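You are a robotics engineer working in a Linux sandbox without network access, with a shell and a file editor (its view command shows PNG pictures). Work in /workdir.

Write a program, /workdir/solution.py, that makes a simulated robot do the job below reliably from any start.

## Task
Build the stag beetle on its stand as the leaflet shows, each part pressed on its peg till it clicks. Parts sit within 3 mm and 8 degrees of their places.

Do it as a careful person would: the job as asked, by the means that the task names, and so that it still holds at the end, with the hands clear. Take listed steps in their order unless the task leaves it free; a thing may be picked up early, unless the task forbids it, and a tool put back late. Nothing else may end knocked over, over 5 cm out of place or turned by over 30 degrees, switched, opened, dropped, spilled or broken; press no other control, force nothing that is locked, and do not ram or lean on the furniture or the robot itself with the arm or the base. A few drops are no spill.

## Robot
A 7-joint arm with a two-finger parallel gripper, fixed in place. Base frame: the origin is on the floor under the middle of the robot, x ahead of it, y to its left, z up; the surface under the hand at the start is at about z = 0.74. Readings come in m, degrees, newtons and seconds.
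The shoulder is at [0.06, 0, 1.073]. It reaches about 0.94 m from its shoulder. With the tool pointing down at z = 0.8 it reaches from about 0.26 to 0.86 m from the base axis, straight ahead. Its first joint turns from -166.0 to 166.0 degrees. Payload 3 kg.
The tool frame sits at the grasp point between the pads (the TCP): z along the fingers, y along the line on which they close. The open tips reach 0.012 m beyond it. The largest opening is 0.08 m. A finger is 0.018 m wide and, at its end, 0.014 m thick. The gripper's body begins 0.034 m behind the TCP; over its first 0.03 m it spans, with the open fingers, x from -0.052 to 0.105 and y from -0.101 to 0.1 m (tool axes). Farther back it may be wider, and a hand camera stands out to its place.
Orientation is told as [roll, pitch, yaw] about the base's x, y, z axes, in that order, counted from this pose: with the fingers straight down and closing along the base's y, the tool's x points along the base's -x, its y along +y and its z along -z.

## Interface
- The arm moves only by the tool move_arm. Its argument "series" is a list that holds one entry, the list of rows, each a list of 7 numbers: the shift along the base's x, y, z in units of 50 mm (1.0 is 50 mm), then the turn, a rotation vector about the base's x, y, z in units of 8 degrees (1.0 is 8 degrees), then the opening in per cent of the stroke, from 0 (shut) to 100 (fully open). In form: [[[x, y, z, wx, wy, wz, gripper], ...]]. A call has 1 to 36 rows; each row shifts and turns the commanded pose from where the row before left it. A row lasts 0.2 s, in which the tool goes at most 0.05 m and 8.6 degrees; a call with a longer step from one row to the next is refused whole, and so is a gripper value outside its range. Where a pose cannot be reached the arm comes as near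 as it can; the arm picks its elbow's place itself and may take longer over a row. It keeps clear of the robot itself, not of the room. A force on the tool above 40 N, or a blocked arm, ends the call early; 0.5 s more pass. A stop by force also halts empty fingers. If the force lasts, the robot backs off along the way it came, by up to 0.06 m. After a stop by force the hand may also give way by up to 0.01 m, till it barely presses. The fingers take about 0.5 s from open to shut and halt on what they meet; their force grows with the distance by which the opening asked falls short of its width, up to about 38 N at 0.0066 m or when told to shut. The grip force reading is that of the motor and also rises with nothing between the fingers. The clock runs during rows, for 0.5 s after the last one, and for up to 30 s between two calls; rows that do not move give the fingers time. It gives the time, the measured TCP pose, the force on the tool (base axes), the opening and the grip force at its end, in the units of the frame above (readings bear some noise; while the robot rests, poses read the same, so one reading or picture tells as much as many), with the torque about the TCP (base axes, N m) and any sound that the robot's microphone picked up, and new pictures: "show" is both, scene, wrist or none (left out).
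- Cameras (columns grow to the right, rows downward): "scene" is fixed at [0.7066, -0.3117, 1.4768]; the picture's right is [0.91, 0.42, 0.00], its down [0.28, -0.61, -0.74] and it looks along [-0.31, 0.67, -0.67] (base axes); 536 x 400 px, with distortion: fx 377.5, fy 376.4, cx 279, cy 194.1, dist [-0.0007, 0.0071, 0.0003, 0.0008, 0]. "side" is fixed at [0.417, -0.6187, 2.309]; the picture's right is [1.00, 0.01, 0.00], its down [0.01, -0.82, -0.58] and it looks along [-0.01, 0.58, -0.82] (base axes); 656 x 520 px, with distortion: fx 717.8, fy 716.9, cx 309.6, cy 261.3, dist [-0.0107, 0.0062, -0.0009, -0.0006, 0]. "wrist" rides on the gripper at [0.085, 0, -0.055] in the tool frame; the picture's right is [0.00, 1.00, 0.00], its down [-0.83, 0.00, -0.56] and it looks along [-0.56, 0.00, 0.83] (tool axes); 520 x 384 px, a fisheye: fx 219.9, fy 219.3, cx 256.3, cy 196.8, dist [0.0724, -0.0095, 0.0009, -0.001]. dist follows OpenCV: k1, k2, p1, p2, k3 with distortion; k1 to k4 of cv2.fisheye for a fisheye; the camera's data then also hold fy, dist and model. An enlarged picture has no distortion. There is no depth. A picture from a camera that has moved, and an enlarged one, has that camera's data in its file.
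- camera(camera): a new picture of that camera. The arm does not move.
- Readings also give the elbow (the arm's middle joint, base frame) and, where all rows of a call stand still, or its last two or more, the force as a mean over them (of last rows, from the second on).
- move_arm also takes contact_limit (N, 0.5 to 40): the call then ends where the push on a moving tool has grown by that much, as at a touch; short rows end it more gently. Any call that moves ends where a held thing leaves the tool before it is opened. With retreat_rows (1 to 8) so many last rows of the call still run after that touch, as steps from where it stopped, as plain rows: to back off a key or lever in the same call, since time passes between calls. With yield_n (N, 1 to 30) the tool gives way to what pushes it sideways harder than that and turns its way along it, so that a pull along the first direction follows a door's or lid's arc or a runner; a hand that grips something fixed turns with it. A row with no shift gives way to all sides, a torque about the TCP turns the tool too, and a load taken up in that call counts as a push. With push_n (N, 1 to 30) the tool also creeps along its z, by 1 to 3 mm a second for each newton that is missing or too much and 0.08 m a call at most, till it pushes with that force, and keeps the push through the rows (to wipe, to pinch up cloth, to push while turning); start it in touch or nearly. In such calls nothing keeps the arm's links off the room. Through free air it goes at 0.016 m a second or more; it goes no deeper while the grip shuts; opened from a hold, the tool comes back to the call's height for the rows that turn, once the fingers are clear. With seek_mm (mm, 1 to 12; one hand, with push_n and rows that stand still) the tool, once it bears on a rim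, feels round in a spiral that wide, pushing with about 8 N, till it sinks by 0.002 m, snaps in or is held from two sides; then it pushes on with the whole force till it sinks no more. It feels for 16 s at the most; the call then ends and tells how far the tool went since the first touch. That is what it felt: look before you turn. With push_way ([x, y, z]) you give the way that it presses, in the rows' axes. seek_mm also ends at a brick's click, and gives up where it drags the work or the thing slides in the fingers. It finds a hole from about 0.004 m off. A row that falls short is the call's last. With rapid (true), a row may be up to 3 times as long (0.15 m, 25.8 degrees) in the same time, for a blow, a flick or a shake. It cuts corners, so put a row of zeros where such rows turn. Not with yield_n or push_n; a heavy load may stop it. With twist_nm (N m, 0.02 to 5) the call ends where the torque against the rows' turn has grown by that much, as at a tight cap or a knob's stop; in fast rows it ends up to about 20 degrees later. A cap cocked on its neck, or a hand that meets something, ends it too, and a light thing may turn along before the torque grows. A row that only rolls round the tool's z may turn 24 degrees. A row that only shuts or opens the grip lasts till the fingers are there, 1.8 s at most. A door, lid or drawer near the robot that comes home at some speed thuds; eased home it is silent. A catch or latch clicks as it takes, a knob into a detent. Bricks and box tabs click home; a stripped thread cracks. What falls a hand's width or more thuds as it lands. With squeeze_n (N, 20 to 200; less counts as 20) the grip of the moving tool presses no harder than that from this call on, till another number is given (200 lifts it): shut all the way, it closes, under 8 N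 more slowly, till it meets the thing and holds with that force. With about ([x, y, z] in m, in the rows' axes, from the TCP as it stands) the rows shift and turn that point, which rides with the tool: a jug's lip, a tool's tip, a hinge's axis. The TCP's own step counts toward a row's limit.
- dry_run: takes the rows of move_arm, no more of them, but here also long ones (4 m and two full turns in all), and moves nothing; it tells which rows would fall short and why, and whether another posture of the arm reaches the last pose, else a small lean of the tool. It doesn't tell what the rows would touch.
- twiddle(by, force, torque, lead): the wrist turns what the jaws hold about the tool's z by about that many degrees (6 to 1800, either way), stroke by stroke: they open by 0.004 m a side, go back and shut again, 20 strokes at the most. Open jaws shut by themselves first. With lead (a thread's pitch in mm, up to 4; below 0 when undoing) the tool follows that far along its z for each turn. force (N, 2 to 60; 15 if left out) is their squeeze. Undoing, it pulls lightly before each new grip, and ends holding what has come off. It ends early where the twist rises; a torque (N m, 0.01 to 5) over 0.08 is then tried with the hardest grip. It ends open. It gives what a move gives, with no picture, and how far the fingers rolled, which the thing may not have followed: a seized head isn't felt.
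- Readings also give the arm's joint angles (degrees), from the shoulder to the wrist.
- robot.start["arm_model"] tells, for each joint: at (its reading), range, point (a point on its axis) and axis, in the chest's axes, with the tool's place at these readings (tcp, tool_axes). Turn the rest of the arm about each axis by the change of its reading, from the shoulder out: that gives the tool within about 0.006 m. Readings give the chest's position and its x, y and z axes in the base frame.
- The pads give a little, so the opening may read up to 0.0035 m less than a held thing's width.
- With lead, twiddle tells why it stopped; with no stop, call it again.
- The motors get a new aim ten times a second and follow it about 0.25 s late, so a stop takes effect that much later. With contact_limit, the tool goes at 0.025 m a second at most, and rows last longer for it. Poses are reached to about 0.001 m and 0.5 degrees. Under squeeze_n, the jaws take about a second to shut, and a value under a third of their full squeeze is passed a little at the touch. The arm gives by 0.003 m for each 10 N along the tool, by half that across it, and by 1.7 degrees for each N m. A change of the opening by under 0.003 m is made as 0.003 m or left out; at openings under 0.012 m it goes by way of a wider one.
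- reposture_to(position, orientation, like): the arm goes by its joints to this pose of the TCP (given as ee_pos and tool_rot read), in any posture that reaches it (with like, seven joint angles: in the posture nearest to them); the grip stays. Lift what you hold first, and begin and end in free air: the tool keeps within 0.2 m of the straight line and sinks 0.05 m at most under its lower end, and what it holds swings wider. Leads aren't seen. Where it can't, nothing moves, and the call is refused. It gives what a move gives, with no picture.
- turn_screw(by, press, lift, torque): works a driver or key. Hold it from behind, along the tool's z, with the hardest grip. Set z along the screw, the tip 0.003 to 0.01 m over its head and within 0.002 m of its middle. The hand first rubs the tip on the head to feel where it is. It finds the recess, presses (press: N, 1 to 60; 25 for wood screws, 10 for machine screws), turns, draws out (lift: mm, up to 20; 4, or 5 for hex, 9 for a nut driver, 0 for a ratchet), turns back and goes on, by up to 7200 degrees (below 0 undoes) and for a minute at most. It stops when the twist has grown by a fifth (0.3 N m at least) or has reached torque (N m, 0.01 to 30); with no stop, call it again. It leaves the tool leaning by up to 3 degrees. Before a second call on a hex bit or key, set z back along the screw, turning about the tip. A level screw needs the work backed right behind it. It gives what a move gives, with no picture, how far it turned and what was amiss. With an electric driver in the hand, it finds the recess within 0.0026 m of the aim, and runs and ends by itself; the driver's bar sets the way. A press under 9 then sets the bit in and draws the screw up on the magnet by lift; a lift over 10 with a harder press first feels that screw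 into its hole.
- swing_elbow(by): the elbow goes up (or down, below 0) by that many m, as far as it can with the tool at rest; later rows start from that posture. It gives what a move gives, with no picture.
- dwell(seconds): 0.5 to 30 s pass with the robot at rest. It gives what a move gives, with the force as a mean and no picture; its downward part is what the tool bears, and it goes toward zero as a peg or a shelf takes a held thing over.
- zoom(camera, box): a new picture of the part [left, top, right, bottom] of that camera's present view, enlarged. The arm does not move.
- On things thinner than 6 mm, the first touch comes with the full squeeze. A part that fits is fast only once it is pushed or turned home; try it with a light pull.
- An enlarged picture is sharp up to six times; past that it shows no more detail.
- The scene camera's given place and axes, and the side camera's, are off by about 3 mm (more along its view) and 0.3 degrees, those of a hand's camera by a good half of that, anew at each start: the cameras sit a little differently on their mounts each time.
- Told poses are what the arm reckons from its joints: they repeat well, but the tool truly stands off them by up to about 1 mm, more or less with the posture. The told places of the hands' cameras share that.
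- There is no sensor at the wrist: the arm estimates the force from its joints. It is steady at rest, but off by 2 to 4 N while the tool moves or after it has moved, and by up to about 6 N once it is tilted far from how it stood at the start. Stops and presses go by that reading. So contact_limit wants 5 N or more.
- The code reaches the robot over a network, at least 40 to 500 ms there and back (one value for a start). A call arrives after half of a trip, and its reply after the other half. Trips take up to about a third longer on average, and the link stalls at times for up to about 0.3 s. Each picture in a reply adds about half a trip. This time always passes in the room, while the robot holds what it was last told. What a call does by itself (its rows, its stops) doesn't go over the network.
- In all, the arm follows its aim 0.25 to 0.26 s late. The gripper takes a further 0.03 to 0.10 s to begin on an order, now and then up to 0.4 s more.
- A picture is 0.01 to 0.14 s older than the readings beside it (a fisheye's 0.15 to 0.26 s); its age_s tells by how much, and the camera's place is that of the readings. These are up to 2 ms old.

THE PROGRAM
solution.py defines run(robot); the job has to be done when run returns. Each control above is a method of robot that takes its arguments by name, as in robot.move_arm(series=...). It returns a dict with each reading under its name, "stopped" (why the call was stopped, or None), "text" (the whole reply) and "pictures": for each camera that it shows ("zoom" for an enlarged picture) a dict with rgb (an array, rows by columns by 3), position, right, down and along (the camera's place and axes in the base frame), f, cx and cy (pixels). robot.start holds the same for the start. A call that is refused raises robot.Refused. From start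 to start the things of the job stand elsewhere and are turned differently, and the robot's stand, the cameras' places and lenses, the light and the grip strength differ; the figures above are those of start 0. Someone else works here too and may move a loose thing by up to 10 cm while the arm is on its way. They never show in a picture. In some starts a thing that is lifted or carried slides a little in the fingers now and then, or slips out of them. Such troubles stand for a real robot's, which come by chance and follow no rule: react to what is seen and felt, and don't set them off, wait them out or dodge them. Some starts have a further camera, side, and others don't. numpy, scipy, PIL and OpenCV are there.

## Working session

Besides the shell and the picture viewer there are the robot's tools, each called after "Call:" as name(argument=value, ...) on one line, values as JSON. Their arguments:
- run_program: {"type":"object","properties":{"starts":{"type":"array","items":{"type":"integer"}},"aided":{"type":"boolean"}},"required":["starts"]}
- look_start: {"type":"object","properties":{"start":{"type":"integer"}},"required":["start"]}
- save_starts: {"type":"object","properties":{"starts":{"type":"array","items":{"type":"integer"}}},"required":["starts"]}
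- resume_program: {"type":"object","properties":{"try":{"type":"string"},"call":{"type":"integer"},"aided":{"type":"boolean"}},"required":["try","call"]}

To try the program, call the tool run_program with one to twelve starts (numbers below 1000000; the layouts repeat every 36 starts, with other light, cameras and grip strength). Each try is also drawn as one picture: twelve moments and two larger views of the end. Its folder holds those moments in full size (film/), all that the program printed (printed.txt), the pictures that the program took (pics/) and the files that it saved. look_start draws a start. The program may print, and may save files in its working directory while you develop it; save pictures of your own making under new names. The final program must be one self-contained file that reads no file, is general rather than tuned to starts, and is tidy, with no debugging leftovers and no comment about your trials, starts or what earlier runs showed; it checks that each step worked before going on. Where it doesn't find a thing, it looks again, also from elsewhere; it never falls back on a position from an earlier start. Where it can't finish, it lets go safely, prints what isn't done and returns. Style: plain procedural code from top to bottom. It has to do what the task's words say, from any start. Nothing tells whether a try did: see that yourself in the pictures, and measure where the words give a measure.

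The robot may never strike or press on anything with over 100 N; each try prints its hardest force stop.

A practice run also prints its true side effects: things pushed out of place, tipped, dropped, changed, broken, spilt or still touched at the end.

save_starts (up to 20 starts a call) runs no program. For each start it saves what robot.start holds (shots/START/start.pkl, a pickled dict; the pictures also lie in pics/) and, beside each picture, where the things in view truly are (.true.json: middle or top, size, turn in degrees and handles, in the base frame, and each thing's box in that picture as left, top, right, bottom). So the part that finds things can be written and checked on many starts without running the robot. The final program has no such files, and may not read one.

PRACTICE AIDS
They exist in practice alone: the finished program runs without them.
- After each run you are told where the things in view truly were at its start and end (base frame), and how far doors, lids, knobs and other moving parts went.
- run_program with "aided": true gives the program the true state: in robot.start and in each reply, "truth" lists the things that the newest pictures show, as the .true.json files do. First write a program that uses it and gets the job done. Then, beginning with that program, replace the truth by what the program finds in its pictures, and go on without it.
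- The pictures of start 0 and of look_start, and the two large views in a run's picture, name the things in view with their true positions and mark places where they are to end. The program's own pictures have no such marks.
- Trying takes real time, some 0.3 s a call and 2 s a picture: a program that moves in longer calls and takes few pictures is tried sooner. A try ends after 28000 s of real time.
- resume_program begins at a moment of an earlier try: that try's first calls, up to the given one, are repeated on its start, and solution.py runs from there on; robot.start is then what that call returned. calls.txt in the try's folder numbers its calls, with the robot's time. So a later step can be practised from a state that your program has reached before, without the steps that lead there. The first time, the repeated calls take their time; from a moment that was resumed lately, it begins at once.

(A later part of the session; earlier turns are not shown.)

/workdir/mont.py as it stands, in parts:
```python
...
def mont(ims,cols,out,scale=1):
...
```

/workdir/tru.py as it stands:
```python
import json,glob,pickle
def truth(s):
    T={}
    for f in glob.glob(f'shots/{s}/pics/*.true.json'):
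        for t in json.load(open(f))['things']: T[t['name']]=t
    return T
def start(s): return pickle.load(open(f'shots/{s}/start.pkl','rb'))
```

```bash
cd /workdir; ls; cat mat0.py; cat base.py; wc -l *.py
```

```text
base.py
cal.py
cal16.pkl
cal7.pkl
cal7b.pkl
ex1.py
f_legs.py
f_rest.py
f_stand.py
geo.py
mat0.py
mont.py
pics
prim.py
runs
shots
solution.py
start0
tru.py
v
from geo import *
from tru import *
import time
def cam_mm(p):
    c=camera(p); c['p']=c['p']*1000; return c
def top_view(c,T,xr,yr,res,z=0):
    X,Y=np.meshgrid(np.arange(*xr,res),np.arange(*yr,res)); P=np.stack([X,Y,0*X+z],-1)@T[:3,:3].T+T[:3,3]
    uv=proj(c,P).astype(np.float32); h,w=c['rgb'].shape[:2]
    ok=(uv>=0).all(-1)&(uv<[w-1,h-1]).all(-1)&((P-c['p'])@c['A'][:,2]>0.35*np.linalg.norm(P-c['p'],axis=-1))
    return cv2.remap(c['rgb'],uv[...,0],uv[...,1],cv2.INTER_LINEAR),ok
def pose(x,y,z,a):
    T=np.eye(4);T[:3,:3]=rz(a);T[:3,3]=x,y,z;return T
def find_mat(cams):
    res=6; best=(-9,)
    x,y=np.meshgrid(np.arange(-480,481,res),np.arange(-186,241,res))
    inner=(abs(x)<420)&(abs(y)<150)
    rim=inner&((abs(x)>390)|(abs(y)>120))
    strip=((abs(x)>436)&(abs(x)<452)&(abs(y)<160))|((y<-164)&(y>-178))
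    back=(y>166)&((abs(x)>240)|(y<178))
    K=(strip/strip.sum()+back/back.sum()-rim/rim.sum()-inner/inner.sum()).astype(np.float32)
    for yaw in range(-200,21,2):
        T=pose(0,0,740,yaw); tot=0
        for c in cams:
            im,ok=top_view(c,T,(-1000,1000),(100,1050),res); im=im.astype(np.float32)+10
            w=np.log(im[...,0]/im[...,2]); w=np.clip((w-np.percentile(w[ok],25))/0.5,0,1) if ok.any() else 0*w
            tot=tot+cv2.matchTemplate(np.where(ok,w-0.3,0).astype(np.float32),K,cv2.TM_CCORR)
        _,s,_,(u,v)=cv2.minMaxLoc(tot)
        if s>best[0]: best=(s,yaw,T@pose(-1000+u*res+480,100+v*res+186,0,0))
    return best
if __name__=='__main__':
  for s in range(36):
    d=start(s); t=time.time(); sc,yaw,T=find_mat([cam_mm(d['pictures'][k]) for k in ('scene','wrist')]); st=truth(s)['beetle stand']
    print(s,round(sc,2),yaw,T[:2,3].round(),(np.linalg.inv(T)@np.r_[np.array(st['centre'])*1e3,1])[:2].round(),st['yaw']-yaw,round(time.time()-t,1))
import numpy as np, cv2, pickle
from scipy.spatial.transform import Rotation as Rot
R0=np.diag([-1.,1,-1])
S={}
def rz(a): return Rot.from_euler('z',a,degrees=True).as_matrix()
def rmat(rpy): return Rot.from_euler('xyz',rpy,degrees=True).as_matrix()@R0
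def init(robot):
    S['r']=robot; S['p']=np.array(robot.start['ee_pos']); S['R']=rmat(robot.start['tool_rot']); S['g']=min(100,max(0,robot.start['grip_width']/0.08*100)); S['last']=robot.start; S['log']=[]
def go(p=None,R=None,g=None,step=0.04,show=None,hold=0,**kw):
    p=S['p'] if p is None else np.array(p,float); R=S['R'] if R is None else R; g=S['g'] if g is None else g
    d=p-np.array(S['last']['ee_pos']); w=Rot.from_matrix(R@rmat(S['last']['tool_rot']).T).as_rotvec(degrees=True)
    n=int(max(1,np.ceil(np.linalg.norm(d)/step),np.ceil(np.linalg.norm(w)/8)))
    rows=[list(d/n/0.05)+list(w/n/8)+[g]]*n+[[0]*6+[g]]*hold
    rows=[[float(x) for x in r] for r in rows]
    while rows:
        k=dict(kw)
        if show and len(rows)<=36: k['show']=show
        r=S['r'].move_arm(series=[rows[:36]],**k); rows=rows[36:]
        if r['stopped']: print('STOP',r['text']); break
    S['p']=p;S['R']=R;S['g']=g;S['last']=r
    return r
def proj(c,P):
    P=np.asarray(P,float)-c['position']; x,y,z=P@c['right'],P@c['down'],P@c['along']
    if c.get('model')=='fisheye':
        r=np.hypot(x,y)+1e-12; t=np.arctan2(r,z); k=c['dist']; td=t*(1+k[0]*t**2+k[1]*t**4+k[2]*t**6+k[3]*t**8)
        return np.stack([c['cx']+c['f']*td*x/r,c['cy']+c['fy']*td*y/r],-1)
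    return np.stack([c['cx']+c['f']*x/z,c['cy']+c.get('fy',c['f'])*y/z],-1)
def wcam():
    c=dict(S['r'].start['pictures']['wrist']); R=rmat(S['last']['tool_rot'])
    c['position']=np.array(S['last']['ee_pos'])+R@[0.085,0,-0.055]; c['right']=R@[0,1,0]; c['down']=R@[-0.8265,0,-0.5629]; c['along']=R@[-0.5629,0,0.8265]
    return c
def zoom_at(P,half,tag):
    u,v=proj(wcam(),P)
    r=S['r'].zoom(camera='wrist',box=[int(max(0,u-half)),int(max(0,v-half*.75)),int(min(520,u+half)),int(min(384,v+half*.75))])
    S['log'].append((tag,r)); return r
def save():
    pickle.dump(S['log'],open('log.pkl','wb'))

def view(P,yaw,pitch,dist,half,tag):
    R=rz(yaw)@Rot.from_euler('y',34.25-pitch,degrees=True).as_matrix()@R0
    al=R@[-0.5629,0,0.8265]
    p=np.array(P)-al*dist-R@[0.085,0,-0.055]
    go(p,R,hold=2)
    r=S['r'].zoom(camera='wrist',box=[256-half,197-half,256+half,197+half]); S['log'].append((tag,r,S['last']))
def scene_zoom(P,half,tag,cam='scene'):
    u,v=proj(S['r'].start['pictures'][cam],P)
    r=S['r'].zoom(camera=cam,box=[int(u-half),int(v-half),int(u+half),int(v+half)]); S['log'].append((tag,r,S['last'])); return r
   47 base.py
   19 cal.py
   40 ex1.py
   12 f_legs.py
   38 f_rest.py
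   16 f_stand.py
  104 geo.py
   33 mat0.py
   12 mont.py
   46 prim.py
   87 solution.py
    7 tru.py
  461 total
```

```bash
cd /workdir; cat geo.py prim.py cal.py; cat tru.py mont.py; ls runs
```

```text
import numpy as np, cv2, pickle
from scipy.spatial.transform import Rotation as Rot
from scipy.spatial import ConvexHull
from scipy.optimize import least_squares
from scipy.ndimage import map_coordinates, gaussian_filter1d
from mont import mont
R0=np.diag([-1.,1,-1])
def rz(a): return Rot.from_euler('z',a,degrees=True).as_matrix()
def rmat(rpy): return Rot.from_euler('xyz',rpy,degrees=True).as_matrix()@R0
def camera(pic,err=np.zeros(6)):
    A=np.array([pic['right'],pic['down'],pic['along']]).T
    u,_,v=np.linalg.svd(A);A=u@v
    c=dict(pic); c['p']=np.array(pic['position'])+A@err[:3]*1e-3; c['A']=A@Rot.from_rotvec(err[3:6],degrees=True).as_matrix(); return c
def proj(c,P):
    Q=(np.asarray(P,float)-c['p'])@c['A']; x,y,z=Q[...,0],Q[...,1],Q[...,2]
    if c.get('model')=='fisheye':
        r=np.hypot(x,y)+1e-12; t=np.arctan2(r,z); k=c['dist']; td=t*(1+k[0]*t**2+k[1]*t**4+k[2]*t**6+k[3]*t**8)
        return np.stack([c['cx']+c['f']*td*x/r,c['cy']+c['fy']*td*y/r],-1)
    return np.stack([c['cx']+c['f']*x/z,c['cy']+c.get('fy',c['f'])*y/z],-1)
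def ray(c,uv):
    uv=np.asarray(uv,float); d=np.stack([(uv[...,0]-c['cx'])/c['f'],(uv[...,1]-c['cy'])/c.get('fy',c['f']),np.ones(uv.shape[:-1])],-1)@c['A'].T
    return d/np.linalg.norm(d,axis=-1,keepdims=True)
def onplane(c,uv,z):
    d=ray(c,uv); return c['p']+d*((z-c['p'][2])/d[...,2])[...,None]
def ortho(c,o,yaw,z,xr,yr,res):
    xs=np.arange(xr[0],xr[1],res);ys=np.arange(yr[1],yr[0],-res)
    X,Y=np.meshgrid(xs,ys);P=np.stack([X,Y,0*X+z],-1)*1e-3@rz(yaw).T+[o[0],o[1],0.74]
    uv=proj(c,P).astype(np.float32); im=cv2.remap(np.ascontiguousarray(c['rgb'][:,:,::-1]),uv[...,0],uv[...,1],cv2.INTER_CUBIC)
    return im
def grid(im,xr,yr,res,st=10):
    o=im.copy()
    for x in range(int(np.ceil(xr[0]/st))*st,int(xr[1]),st):
        u=int(round((x-xr[0])/res)); cv2.line(o,(u,0),(u,10000),(255,80,0),1); cv2.putText(im,str(x),(u+2,12),0,0.4,(200,0,0));cv2.putText(o,str(x),(u+2,12),0,0.4,(200,0,0))
    for y in range(int(np.ceil(yr[0]/st))*st,int(yr[1]),st):
        v=int(round((yr[1]-y)/res)); cv2.line(o,(0,v),(10000,v),(255,80,0),1); cv2.putText(im,str(y),(2,v-2),0,0.4,(200,0,0));cv2.putText(o,str(y),(2,v-2),0,0.4,(200,0,0))
    return cv2.addWeighted(im,.6,o,.4,0)
def logim(c):
    if 'L' not in c: c['L']=cv2.GaussianBlur(np.log(c['rgb'].astype(np.float32)+25),(0,0),0.8)
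    return c['L']
def hull_samples(c,V,step):
    uv=proj(c,V); h=cv2.convexHull(uv.astype(np.float32),returnPoints=False)[:,0]
    a,b=h,np.roll(h,-1); d=uv[b]-uv[a]; l=np.linalg.norm(d,axis=1)+1e-9; s=np.concatenate([[0],np.cumsum(l)])
    t=np.arange(step/2,s[-1],step); k=np.clip(np.searchsorted(s,t)-1,0,len(l)-1); f=(t-s[k])/l[k]
    n=np.stack([d[k,1],-d[k,0]],1)/l[k,None]
    if len(k) and np.mean(np.sum(n*(uv[a[k]]-uv.mean(0)),1))<0: n=-n
    return a[k],b[k],f,n
def hidden(c,P,eqs,skip,eps=2e-4):
    d=P-c['p']; out=np.zeros(len(P),bool)
    for j,E in enumerate(eqs):
        if E is None: continue
        den=d@E[:,:3].T; num=-(E[:,:3]@c['p']+E[:,3]+eps)
        with np.errstate(all='ignore'): t=num/den
        lo=np.where(den<0,t,-1e9).max(1); hi=np.where(den>0,t,1e9).min(1)
        out|=(lo<hi)&(lo<1)&(skip!=j)
    return out
def search(c,uv,n,rad):
    L=logim(c); s=np.arange(-rad-1,rad+1.01,0.5)
    q=(uv[:,None]+n[:,None]*s[None,:,None]).astype(np.float32)
    pr=cv2.remap(L,q[...,0],q[...,1],cv2.INTER_LINEAR,borderMode=cv2.BORDER_REPLICATE)
    pr=np.exp(pr/2)
    g=np.linalg.norm(pr[:,2:]-pr[:,:-2],axis=2); s=s[1:-1]
    w=g*np.exp(-0.5*(s/(rad*0.8))**2); k=np.clip(w.argmax(1),1,len(s)-2); i=np.arange(len(k))
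    a,b,cc=g[i,k-1],g[i,k],g[i,k+1]; off=np.clip(0.5*(a-cc)/np.minimum(a-2*b+cc,-1e-6),-1,1)
    ok=(b>=a)&(b>=cc)&(b>0.3)&(uv>4).all(1)&(uv<np.array(L.shape[1::-1])-5).all(1)
    return s[k]+off*0.5,ok
def fit(model,x0,cams,rads=(12,8,5,3,3),sig=None,step=4,draw=None,cols=4,scale=0.9,verbose=True):
    # model(x,i)-> (camera, list of vertex arrays, list of use flags)
    x=np.array(x0,float); x0=x.copy(); sig=np.full(len(x),5.) if sig is None else np.array(sig,float)
    for rad in rads:
        C=[]
        for i in range(len(cams)):
            c,Vs,use=model(x,i); c['L']=logim(cams[i])
            eqs=[]
            for V in Vs:
                try: eqs.append(ConvexHull(V).equations)
                except Exception: eqs.append(None)
            off=np.cumsum([0]+[len(V) for V in Vs]); A=[];B=[];F=[];N=[];J=[]
            for j,V in enumerate(Vs):
                if not use[j]: continue
                a,b,f,n=hull_samples(c,V,step);A.append(a+off[j]);B.append(b+off[j]);F.append(f);N.append(n);J.append(0*a+j)
            A,B,F,N,J=map(np.concatenate,(A,B,F,N,J)); W=np.vstack(Vs); P=W[A]+(W[B]-W[A])*F[:,None]
            vis=~hidden(c,P,eqs,J); uv=proj(c,P); d,ok=search(c,uv,N,rad); ok&=vis
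            C.append((A[ok],B[ok],F[ok],N[ok],uv[ok]+N[ok]*d[ok,None],uv[vis]))
        def res(x):
            r=[]
            for i,(A,B,F,N,q,_) in enumerate(C):
                c,Vs,use=model(x,i); W=np.vstack(Vs); r.append(np.sum((proj(c,W[A]+(W[B]-W[A])*F[:,None])-q)*N,1))
            return np.concatenate(r)
        for it in range(3):
            r=res(x); Jm=np.stack([(res(x+np.eye(len(x))[k]*1e-3)-r)/1e-3 for k in range(len(x))],1)
            w=1/(1+(r/(rad/4))**2)**2
            x=x-np.linalg.solve(Jm.T@(Jm*w[:,None])+np.diag(4/sig**2),Jm.T@(w*r)+4*(x-x0)/sig**2)
        if verbose: print(rad,len(r),np.median(np.abs(r)).round(3))
    if draw:
        ims=[]
        for i,cc in enumerate(C):
            im=np.ascontiguousarray(cams[i]['rgb'][:,:,::-1]).copy()
            for p in cc[5]: cv2.circle(im,(int(p[0]*16),int(p[1]*16)),12,(255,255,0),-1,cv2.LINE_AA,4)
            ims.append(im)
        mont(ims,cols,draw,scale)
    return x
def box(x,y,z0,z1,sx,sy): return np.array([[x+a*sx/2,y+b*sy/2,z] for a in(-1,1) for b in(-1,1) for z in(z0,z1)])
def peg(x,y,z0,h,sx,sy,cw,ch): return np.vstack([box(x,y,z0,z0+h-ch,sx,sy),box(x,y,z0+h,z0+h,sx-2*cw,sy-2*cw)[::2]])
def place(V,x,y,yaw,z=740): return (V@rz(yaw).T+[x,y,z])*1e-3
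from geo import *
def limb(st,wall=0.6):
    st=np.array(st,float).reshape(-1,4); d=np.gradient(st[:,:2],axis=0); d/=np.linalg.norm(d,axis=1)[:,None]
    a=np.radians([0,30,60,90,120,150,180]); u=np.r_[1,np.cos(a),-1]; v=np.r_[0,wall+(1-wall)*np.sin(a),0]
    rings=[np.c_[x-dy*w*u,y+dx*w*u,h*v] for (x,y,w,h),(dx,dy) in zip(st,d)]
    return [np.vstack(p) for p in zip(rings,rings[1:])]
def post(x,y,r,z0,z1,rt=None):
    a=np.radians(np.arange(0,360,30)); rt=r if rt is None else rt
    return np.vstack([np.c_[x+r*np.cos(a),y+r*np.sin(a),0*a+z0],np.c_[x+rt*np.cos(a),y+rt*np.sin(a),0*a+z1]])
def hub(s,h): return box(0,0,0,h,s,s)
def hole(s,h): return box(0,0,h,h,s,s)[::2]
def dofit(sets,n,parts,P,o,sig={},out='v/a.png',rads=(16,12,8,6,4,3,3),mirror=1,dsig=2.,cols=4,scale=0.8):
    # sets: list of (L,T,x,indices); o: origin in truth frame
    pics=[];errs=[];grp=[];p0=[]
    for g,(L,T,x,idx) in enumerate(sets):
        ls=[l for l in L if l[0]==n]
        for k in (idx if idx is not None else range(len(ls))): pics.append(ls[k][1]['pictures']['zoom']);errs.append(x[:6]);grp.append(g)
        t=T[n]; q=np.array(t['centre'])*1e3+rz(t['yaw'])@[o[0],o[1],0]; p0+=[q[0],q[1],t['yaw'],x[9]]
    K=list(P); sh=[np.shape(P[k]) for k in K]; flat=np.concatenate([np.ravel(P[k]) for k in K]).astype(float)
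    sg=np.concatenate([np.ravel(np.broadcast_to(sig.get(k,dsig),np.shape(P[k]))) for k in K])
    def unpack(v):
        d={};i=0
        for k,s in zip(K,sh):
            m=int(np.prod(s)); d[k]=v[i:i+m].reshape(s) if s else v[i]; i+=m
        return d
    m=len(p0); cache={}
    def model(x,i):
        key=x[m:].tobytes()
        if key not in cache: cache.clear(); cache[key]=parts(unpack(x[m:]))
        V=cache[key]; g=grp[i]*4
        return camera(pics[i],errs[i]),[place(v*[mirror,1,1],*x[g:g+4]) for v in V],[1]*len(V)
    x=fit(model,np.r_[p0,flat],[camera(p) for p in pics],rads=rads,sig=np.r_[[2,2,1,0.05]*len(sets),sg],step=3,draw=out,verbose=False,cols=cols,scale=scale)
    print(n,'pose',(x[:m]-p0).round(2)); r=unpack(x[m:]); print({k:np.round(v,1).tolist() for k,v in r.items()})
    return r
A=pickle.load(open('cal7.pkl','rb')); B=pickle.load(open('cal7b.pkl','rb'))
from scipy.interpolate import CubicSpline
def outline(pts,mirror=False,n=3):
    p=np.array(pts,float).reshape(-1,2)
    if mirror: p=np.vstack([p*np.r_[0,np.ones(len(p)-2),0][:,None]**np.array([1,0]),p[-2:0:-1]*[-1,1]])
    p=np.vstack([p,p[:1]]); return CubicSpline(np.arange(len(p)),p,bc_type='periodic')(np.arange((len(p)-1)*n)/n)
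def dome(o,levels):
    c=(o.max(0)+o.min(0))/2
    return np.vstack([np.c_[c+(o-c)*k,np.full(len(o),z)] for z,k in np.reshape(levels,(-1,2))])
def rounded(x,y,sx,sy,r):
    a=np.radians(np.arange(0,91,22.5)); q=np.c_[sx/2-r+r*np.cos(a),sy/2-r+r*np.sin(a)]
    return np.vstack([q,q[::-1]*[-1,1],-q,q[::-1]*[1,-1]])+[x,y]
from geo import *
def stand_pegs():
    V=[]
    for a,b in ((20,-4),(20,20),(20,51),(28,82),(11.5,94)):
        for s in(-1,1): V.append(peg(s*a,b,36,9,6,6,1.2,2))
    for w in (-42,8,51,76): V.append(peg(0,w,36,8,8,10,1.2,2))
    V.append(peg(0,-95,18,6.5,16,6,1.2,2))
    return V
def calib(run):
    L=pickle.load(open(run+'/log.pkl','rb'))
    pics=[l[1]['pictures']['zoom'] for l in L if l[0]=='stand']
    T={t['name']:t for t in L[0][1]['truth']}
    for l in L:
        for t in l[1]['truth']: T[t['name']]=t
    st=T['beetle stand']; V=stand_pegs()
    def model(x,i): return camera(pics[i],x[:6]),[place(v,x[6],x[7],x[8],x[9]) for v in V],[1]*len(V)
    x=fit(model,[0]*6+[st['centre'][0]*1e3,st['centre'][1]*1e3,st['yaw'],740],[camera(p) for p in pics],rads=(14,10,8,5,3,3,2),sig=[2,2,2,.2,.2,.2,5,5,5,2],step=3,verbose=False)
    print(x.round(2),st)
    return L,T,x
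import json,glob,pickle
def truth(s):
    T={}
    for f in glob.glob(f'shots/{s}/pics/*.true.json'):
        for t in json.load(open(f))['things']: T[t['name']]=t
    return T
def start(s): return pickle.load(open(f'shots/{s}/start.pkl','rb'))
import sys,cv2,numpy as np
def mont(ims,cols,out,scale=1):
    ims=[cv2.resize(i,None,fx=scale,fy=scale,interpolation=cv2.INTER_AREA if scale<1 else cv2.INTER_CUBIC) if scale!=1 else i for i in ims]
    h=max(i.shape[0] for i in ims); w=max(i.shape[1] for i in ims)
    rows=(len(ims)+cols-1)//cols
    M=np.zeros((rows*h,cols*w,3),np.uint8)
    for k,i in enumerate(ims):
        if i.ndim==2: i=np.dstack([i]*3)
        M[k//cols*h:k//cols*h+i.shape[0],k%cols*w:k%cols*w+i.shape[1]]=i
    cv2.imwrite(out,M)
if __name__=='__main__':
    mont([cv2.imread(f) for f in sys.argv[4:]],int(sys.argv[2]),sys.argv[1],float(sys.argv[3]))
002_start1
004_start7
005_start7
006_start7
007_start7
008_start16
009_start7
010_start7
```

View /workdir/start0/pics/000_scene.png

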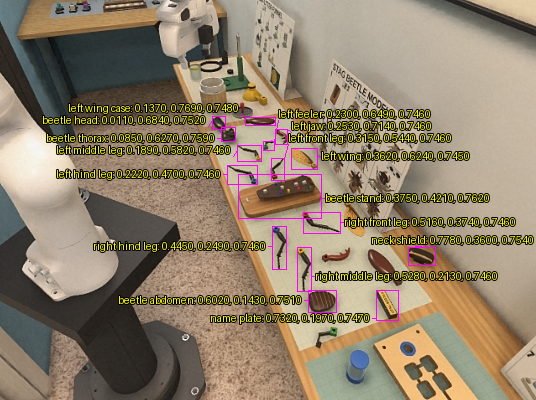

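```bash
cd /workdir; cat f_stand.py f_legs.py f_rest.py; cat ex1.py; ls v | head -80; for r in runs/*; do echo $r $(ls $r/pics | wc -l); done; python3 - <<'E'
import pickle
for f in ('cal7.pkl','cal7b.pkl','cal16.pkl'):
    L,T,x=pickle.load(open(f,'rb')); print(f,[l[0] for l in L],x.round(2))
E
```

```text
from geo import *
L=pickle.load(open('runs/007_start7/log.pkl','rb'))
pics=[l[1]['pictures']['zoom'] for l in L[:12]]
cams=[camera(p) for p in pics]
P=dict(ex=0,ey=0,ez=0,rx=0,ry=0,rz=0,X=507,Y=123,yaw=-91,bx=20,by=-4,yx=20,yy=20,rx_=20,ry_=52,gx=28,gy=83,jx=11.5,jy=95,w1=-42,w2=8,w3=52,w4=77,n=-95,z0=36,h=9,s=6.5,cw=1.3,ch=2.5,wx=8,wy=10.5,wh=9,wcw=1.3,wch=2.5,nx=16,ny=6,nz=14,nh=7)
K=list(P)
def model(x,i):
    p=dict(zip(K,x)); V=[]
    for a,b in (('bx','by'),('yx','yy'),('rx_','ry_'),('gx','gy'),('jx','jy')):
        for s in(-1,1): V.append(peg(s*p[a],p[b],p['z0'],p['h'],p['s'],p['s'],p['cw'],p['ch']))
    for w in ('w1','w2','w3','w4'): V.append(peg(0,p[w],p['z0'],p['wh'],p['wx'],p['wy'],p['wcw'],p['wch']))
    V.append(peg(0,p['n'],p['nz'],p['nh'],p['nx'],p['ny'],p['wcw'],p['wch']))
    return camera(pics[i],x[:6]),[place(v,p['X'],p['Y'],p['yaw']) for v in V],[1]*len(V)
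sig=[2,2,2,.2,.2,.2]+[5]*(len(K)-6); sig[K.index('w2')]=0.01
x=fit(model,list(P.values()),cams,rads=(14,10,8,5,3,3,2),sig=sig,draw='v/a.png',scale=0.75,step=3)
print({k:round(float(v),2) for k,v in zip(K,x)})
from prim import *
def leg(p):
    return [hub(p['s'],p['h']),hole(p['hs'],p['h'])]+limb(p['fem'],p['wall'])+[post(*p['knee'][:3],0,p['knee'][3])]+limb(p['tib'],p['wall'])+limb(p['tar'],p['wall'])
for n,o,k,t,e in (('right front leg',(-33.6,-32),(36.6,10),(54,48),(72,70)),('right middle leg',(-45.3,24),(43.5,-2.3),(68.3,-37),(96,-53)),('right hind leg',(-30.4,48.4),(39,-22.7),(47.7,-71),(67.5,-101))):
    k,t,e=map(np.array,(k,t,e))
    P=dict(s=14,h=12,hs=6.8,wall=.6,fem=[[*(k*f),w,h] for f,w,h in((.17,3.7,10),(.35,5.4,11),(.55,5.8,11.5),(.75,5,11),(.93,3.3,9))],knee=[*k,3.7,10],tib=[[*(k+(t-k)*.08),2.1,8],[*t,3.3,8]],tar=[[*t,1.6,5],[*e,1.6,4]])
    dofit([(*A,None)],n,leg,P,o,sig=dict(wall=.2,fem=[.5,.5,2,2],tib=[.5,.5,2,2],tar=[.5,.5,2,2]),out='v/%s.png'%n.split()[1],scale=.6)
def feel(p):
    return [hub(p['s'],p['h']),hole(p['hs'],p['h'])]+limb(p['fem'],p['wall'])+[post(*p['knee'][:3],0,p['knee'][3])]+limb(p['tib'],p['wall'])+limb(p['tar'],p['wall'])
P=dict(s=14,h=11,hs=6.8,wall=.7,fem=[[7,3,2.8,10],[26,10.5,2.4,9]],knee=[27.7,11.3,2.7,9],tib=[[27.8,13.5,1.7,6],[29,26,2,6]],tar=[[26,26,4.8,6],[27,36.5,4.8,6]])
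dofit([(*A,None)],'left feeler',feel,P,(12.5,-14.7),mirror=-1,sig=dict(wall=.2,fem=[.5,.5,2,2],tib=[.5,.5,2,2],tar=[.5,.5,2,2]),out='v/feel.png',scale=.6)
cv2.imwrite('v/a.png',np.vstack([cv2.imread('v/%s.png'%n) for n in ('front','middle','hind','feel')]))
from prim import *
A[2][9]=740; B[2][9]=740
import sys
S=dict(wall=.2,fem=[.7,.7,2,2],vein=[.7,.7,2,2],neck=[.3,.7,2,2],lv=[2,.1])
def jaw(p):
    return [hub(p['s'],p['h']),hole(p['hs'],p['h'])]+limb(p['fem'],p['wall'])+[post(*t[:2],0.3,0,t[2]) for t in []]
P=dict(s=14,h=11,hs=6.6,wall=.55,fem=[[2,7,4.5,11],[9,17,5.5,12],[15,29,5.5,11],[18,42,4.8,10],[16,54,4,8],[9,65,3,7],[-2,72,1,5]])
dofit([(*A,[0,1])],'left jaw',jaw,P,(7.3,-32.5),mirror=-1,sig=S,out='v/1.png',scale=.6)
def wing(p):
    return [hub(p['s'],p['h']),hole(p['hs'],p['h'])]+limb(p['vein'],p['wall'])+[dome(outline(p['o']),[[0,1],[p['t'],1]])]
P=dict(s=14,h=11,hs=6.6,wall=.55,t=2,vein=[[7,1,3,9],[46,4,3,7],[75,1,2,5],[97,-4,1,3]],o=[[8,-5],[30,1],[60,3],[90,0],[110,-7],[118,-20],[106,-35],[76,-42],[46,-37],[22,-22]])
dofit([(*A,None)],'left wing',wing,P,(56,18),mirror=-1,sig=S,out='v/2.png',scale=.6,rads=(24,16,12,8,6,4,3,3))
def case(p):
    return [hub(p['s'],p['h']),hole(p['hs'],p['h'])]+limb(p['neck'],p['wall'])+[dome(outline(p['o']),[[0,1],[p['z'],1],*p['lv']])]
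P=dict(s=14,h=11,hs=6.6,wall=.55,z=5,lv=[[10,.85],[14,.55],[16,.2]],neck=[[7,0,4,10],[16,1.5,4.5,10]],o=[[14,2],[22,14],[45,27],[72,29],[95,21],[105,10],[96,-1],[72,-10],[44,-12],[22,-8]])
dofit([(*A,None)],'left wing case',case,P,(49.5,-9.5),mirror=-1,sig=S,out='v/3.png',scale=.6,rads=(24,16,12,8,6,4,3,3))
def plate(p):
    return [box(0,0,0,p['h'],*p['s']),box(0,0,p['h']+.05,p['h']+.05,*p['l'])[::2]]
dofit([(*A,None)],'name plate',plate,dict(h=15,s=[64,18],l=[60,14.5]),(0,0),out='v/4.png',scale=.6)
cv2.imwrite('v/a.png',np.vstack([cv2.imread('v/%s.png'%n) for n in '1234']))
def abd(p):
    return [box(0,p['b'][0],0,p['z'][0],*p['b'][1:]),dome(outline(p['o'],True),[[p['z'][0],1],[p['z'][1],1],*p['lv']])]
P=dict(b=[5,30,36],z=[8,13],lv=[[17,.88],[20.5,.6],[22,.2]],o=[[0,29.5],[16,28],[23,19],[23.5,4],[19,-13],[11,-25],[0,-29.5]])
C=pickle.load(open('cal16.pkl','rb')); C[2][9]=740
dofit([(*A,None),(*C,[0,1,2,3])],'beetle abdomen',abd,P,(0,0),sig=S,out='v/1.png',scale=.6,rads=(24,16,12,8,6,4,3,3),cols=6)
def head(p):
    return [box(0,p['b'][0],0,p['z'][0],*p['b'][1:]),dome(outline(p['o'],True),[[p['z'][0],1],[p['z'][1],1],*p['lv']])]+[post(s*p['e'][0],p['e'][1],p['e'][2],p['e'][3],p['e'][3]+p['e'][4],p['e'][2]*.5) for s in(-1,1)]
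P=dict(b=[-7,28,18],z=[12,17],lv=[[20,.92],[23,.7],[24,.3]],o=[[0,18],[20,16],[34,9],[39,-3],[35,-14],[20,-17.5],[0,-18]],e=[30,3,4.3,21,3])
dofit([(*B,None)],'beetle head',head,P,(0,0),sig=S,out='v/2.png',scale=.6,rads=(24,16,12,8,6,4,3,3),cols=6)
def shield(p):
    return [box(0,p['b'][0],0,p['z'][0],*p['b'][1:]),dome(outline(p['o'],True),[[p['z'][0],1],[p['z'][1],1],*p['lv']])]
P=dict(b=[0,24,20],z=[12,19],lv=[[23,.9],[26,.65],[27,.3]],o=[[0,15.5],[18,14.5],[27,10.5],[30.5,0],[27,-12],[18,-14.5],[0,-15.5]])
dofit([(*A,None)],'neck shield',shield,P,(0,0),sig=S,out='v/3.png',scale=.6,rads=(24,16,12,8,6,4,3,3),cols=6)
def thorax(p):
    return [box(0,p['b'][0],0,p['z'][0],*p['b'][1:]),dome(rounded(0,0,*p['s']),[[p['z'][0],1],[p['z'][1]-1.2,1],[p['z'][1],.96]]),box(0,p['u'][0],p['z'][1],p['z'][2],*p['u'][1:])]+[peg(s*p[k][0],p[k][1],p['z'][j],p['ph'],6,6,1.2,2) for s in(-1,1) for k,j in (('w',1),('c',2))]
P=dict(b=[0,24,36],z=[12,19,30],s=[56,48,13],u=[12,40,16],w=[12,-13],c=[12,12],ph=9)
dofit([(*B,None)],'beetle thorax',thorax,P,(0,0),sig=S,out='v/4.png',scale=.6,rads=(24,16,12,8,6,4,3,3),cols=6)
cv2.imwrite('v/b.png',np.vstack([cv2.imread('v/%s.png'%n)[:312] for n in '1234']))
def brief(tag,r):
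    print(tag,r['t'],np.round(np.array(r['ee_pos'])*1e3,1),r['tool_rot'],r.get('mean force',r['wrist_force']),r['torque'],r['grip_width'],r['grasp_force'],r['stopped'],[l for l in r['text'].split('\n') if not l.startswith(('t:','ee_pos','tool_rot','wrist_f','mean f','torque','grip_w','grasp_f','joint','elbow','chest'))])
def rel(d,g=None,hold=0,**kw):
    g=S['g'] if g is None else g
    r=S['r'].move_arm(series=[[[float(x)/50 for x in d]+[0,0,0,g]]+[[0]*6+[g]]*hold],**kw); S['last']=r;S['g']=g; return r
def shot(tag):
    r=S['r'].zoom(camera='wrist',box=[186,170,326,310]); S['log'].append((tag,r,S['last'])); return r
def run(robot):
    init(robot)
    T={t['name']:t for t in robot.start['truth']}
    so=np.array([0.5062,0.1221,0.74]); sy=-91.17
    for n,o,peg,gp,ga,w in (('right hind leg',(-30.4,48.4),(20,-4),(19,-11),-30,12),('right middle leg',(-45.3,24),(20,20),(21,-1),-3,12)):
        t=T[n]; h=np.array([*t['centre'][:2],0.74])+rz(t['yaw'])@[*o,0]*np.array(1e-3)
        g=h+rz(t['yaw'])@[*gp,0]*np.array(1e-3)+[0,0,0.0135]
        yaw=t['yaw']+ga+180
        R=rz(yaw)@R0
        go(g+[0,0,0.08],R,g=30); go(g+[0,0,0.015]); r=go(g); brief('at',r); shot('at')
        r=rel([0,0,0],g=0,hold=3); brief('grip',r); shot('grip')
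        go(g+[0,0,0.07]); shot('up')
        q=so+rz(sy)@np.array([peg[0]+gp[0],peg[1]+gp[1],36+13.5])*1e-3; R=rz(sy+ga+180)@R0
        go(q+[0,0,0.035],R); go(q+[0,0,0.012]); r=go(q+[0,0,0.011],hold=2); brief('over',r); shot('over')
        if 'hind' in n:
            for k in range(15):
                r=rel([0,0,-1],hold=2); brief('d',r)
                if r['stopped'] or r['wrist_force'][2]>28: break
        else:
            r=rel([0,0,-13],contact_limit=6); brief('touch',r); shot('touch')
            r=rel([0,0,0],hold=5,push_n=20,seek_mm=3); brief('seek',r)
        shot('in')
        r=rel([0,0,0],g=22,hold=3); brief('open',r); shot('open')
        r=go(q+[0,0,0.04]); r=shot('off')
        print([t for t in r['truth'] if t['name'] in (n,'beetle stand')])
        q=so+rz(sy)@np.array([peg[0],peg[1],47+12])*1e-3
        go(q+[0,0,0.02],rz(sy+180)@R0,g=0); r=go(q+[0,0,0.004],hold=2); brief('over',r); shot('press')
        for k in range(12):
            r=rel([0,0,-1],hold=2); brief('p',r)
            if r['stopped'] or r['wrist_force'][2]>26: break
        r=go(q+[0,0,0.06]); r=shot('off')
        print([t for t in r['truth'] if t['name'] in (n,'beetle stand')])
    save()
1.png
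2.png
3.png
4.png
a.png
b.png
c.png
d.png
e.png
feel.png
front.png
hind.png
m0.png
m1.png
m2.png
middle.png
runs/002_start1 6
runs/004_start7 6
runs/005_start7 22
runs/006_start7 34
runs/007_start7 126
runs/008_start16 100
runs/009_start7 94
runs/010_start7 44
cal7.pkl ['stand', 'stand', 'stand', 'stand', 'stand', 'stand', 'stand', 'stand', 'stand', 'stand', 'stand', 'stand', 'right front leg', 'right front leg', 'right front leg', 'right front leg', 'right hind leg', 'right hind leg', 'right hind leg', 'right hind leg', 'right middle leg', 'right middle leg', 'right middle leg', 'right middle leg', 'beetle abdomen', 'beetle abdomen', 'beetle abdomen', 'beetle abdomen', 'name plate', 'name plate', 'name plate', 'name plate', 'neck shield', 'neck shield', 'neck shield', 'neck shield', 'left wing', 'left wing', 'left wing', 'left wing', 'left feeler', 'left feeler', 'left feeler', 'left feeler', 'left wing case', 'left wing case', 'left wing case', 'left wing case', 'left jaw', 'left jaw', 'left jaw', 'left jaw', 'beetle head', 'beetle head', 'beetle head', 'beetle head', 'beetle thorax', 'beetle thorax', 'beetle thorax', 'beetle thorax'] [-6.4000e-01 -1.0600e+00  1.7200e+00  9.0000e-02 -7.0000e-02 -1.0000e-02
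  5.0622e+02  1.2211e+02 -9.1170e+01  7.4049e+02]
cal7b.pkl ['stand', 'stand', 'stand', 'stand', 'beetle head', 'beetle head', 'beetle head', 'beetle head', 'beetle head', 'beetle head', 'beetle thorax', 'beetle thorax', 'beetle thorax', 'beetle thorax', 'beetle thorax', 'beetle thorax', 'beetle abdomen', 'beetle abdomen', 'beetle abdomen', 'beetle abdomen', 'beetle abdomen', 'beetle abdomen', 'neck shield', 'neck shield', 'neck shield', 'neck shield', 'right jaw', 'right jaw', 'right jaw', 'room', 'room', 'room', 'hand', 'hand', 'fing', 'hand', 'hand', 'fing', 'hand', 'hand', 'fing', 'hand', 'hand', 'fing'] [-8.7000e-01 -5.7000e-01  1.3100e+00  1.2000e-01 -1.0000e-02  5.0000e-02
  5.0624e+02  1.2205e+02 -9.1170e+01  7.4087e+02]
cal16.pkl ['stand', 'stand', 'stand', 'stand', 'stand', 'beetle abdomen', 'beetle abdomen', 'beetle abdomen', 'beetle abdomen', 'beetle abdomen', 'beetle abdomen', 'name plate', 'name plate', 'name plate', 'name plate', 'name plate', 'name plate', 'neck shield', 'neck shield', 'neck shield', 'neck shield', 'left wing', 'left wing', 'left wing', 'left wing', 'left wing case', 'left wing case', 'left wing case', 'left wing case', 'left jaw', 'left jaw', 'left jaw', 'left jaw', 'left jaw', 'left jaw', 'beetle head', 'beetle head', 'beetle head', 'beetle head', 'beetle head', 'beetle head', 'beetle thorax', 'beetle thorax', 'beetle thorax', 'beetle thorax', 'beetle thorax', 'beetle thorax'] [-2.4000e-01  3.6000e-01 -7.1000e-01  5.0000e-02 -1.0000e-02 -6.0000e-02
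  3.8665e+02  5.0964e+02 -4.9170e+01  7.4100e+02]
```

```bash
cd /workdir; python3 - <<'E'
import pickle,cv2,numpy as np
from mont import mont
L,T,x=pickle.load(open('cal7.pkl','rb'))
ims=[]; seen={}
for l in L:
    seen[l[0]]=seen.get(l[0],0)+1
    if seen[l[0]] in ((1,2,3,5) if l[0]=='stand' else (1,)): ims.append(l[1]['pictures']['zoom']['rgb'][:,:,::-1])
mont(ims,4,'v/a.png',0.7)
L=pickle.load(open('runs/010_start7/log.pkl','rb'))
mont([l[1]['pictures']['zoom']['rgb'][:,:,::-1] for l in L][:16],4,'v/b.png',0.7)
print([l[0] for l in L])
E
```

```text
['at', 'grip', 'up', 'over', 'in', 'open', 'off', 'press', 'off', 'at', 'grip', 'up', 'over', 'touch', 'in', 'open', 'off', 'press', 'off']
```

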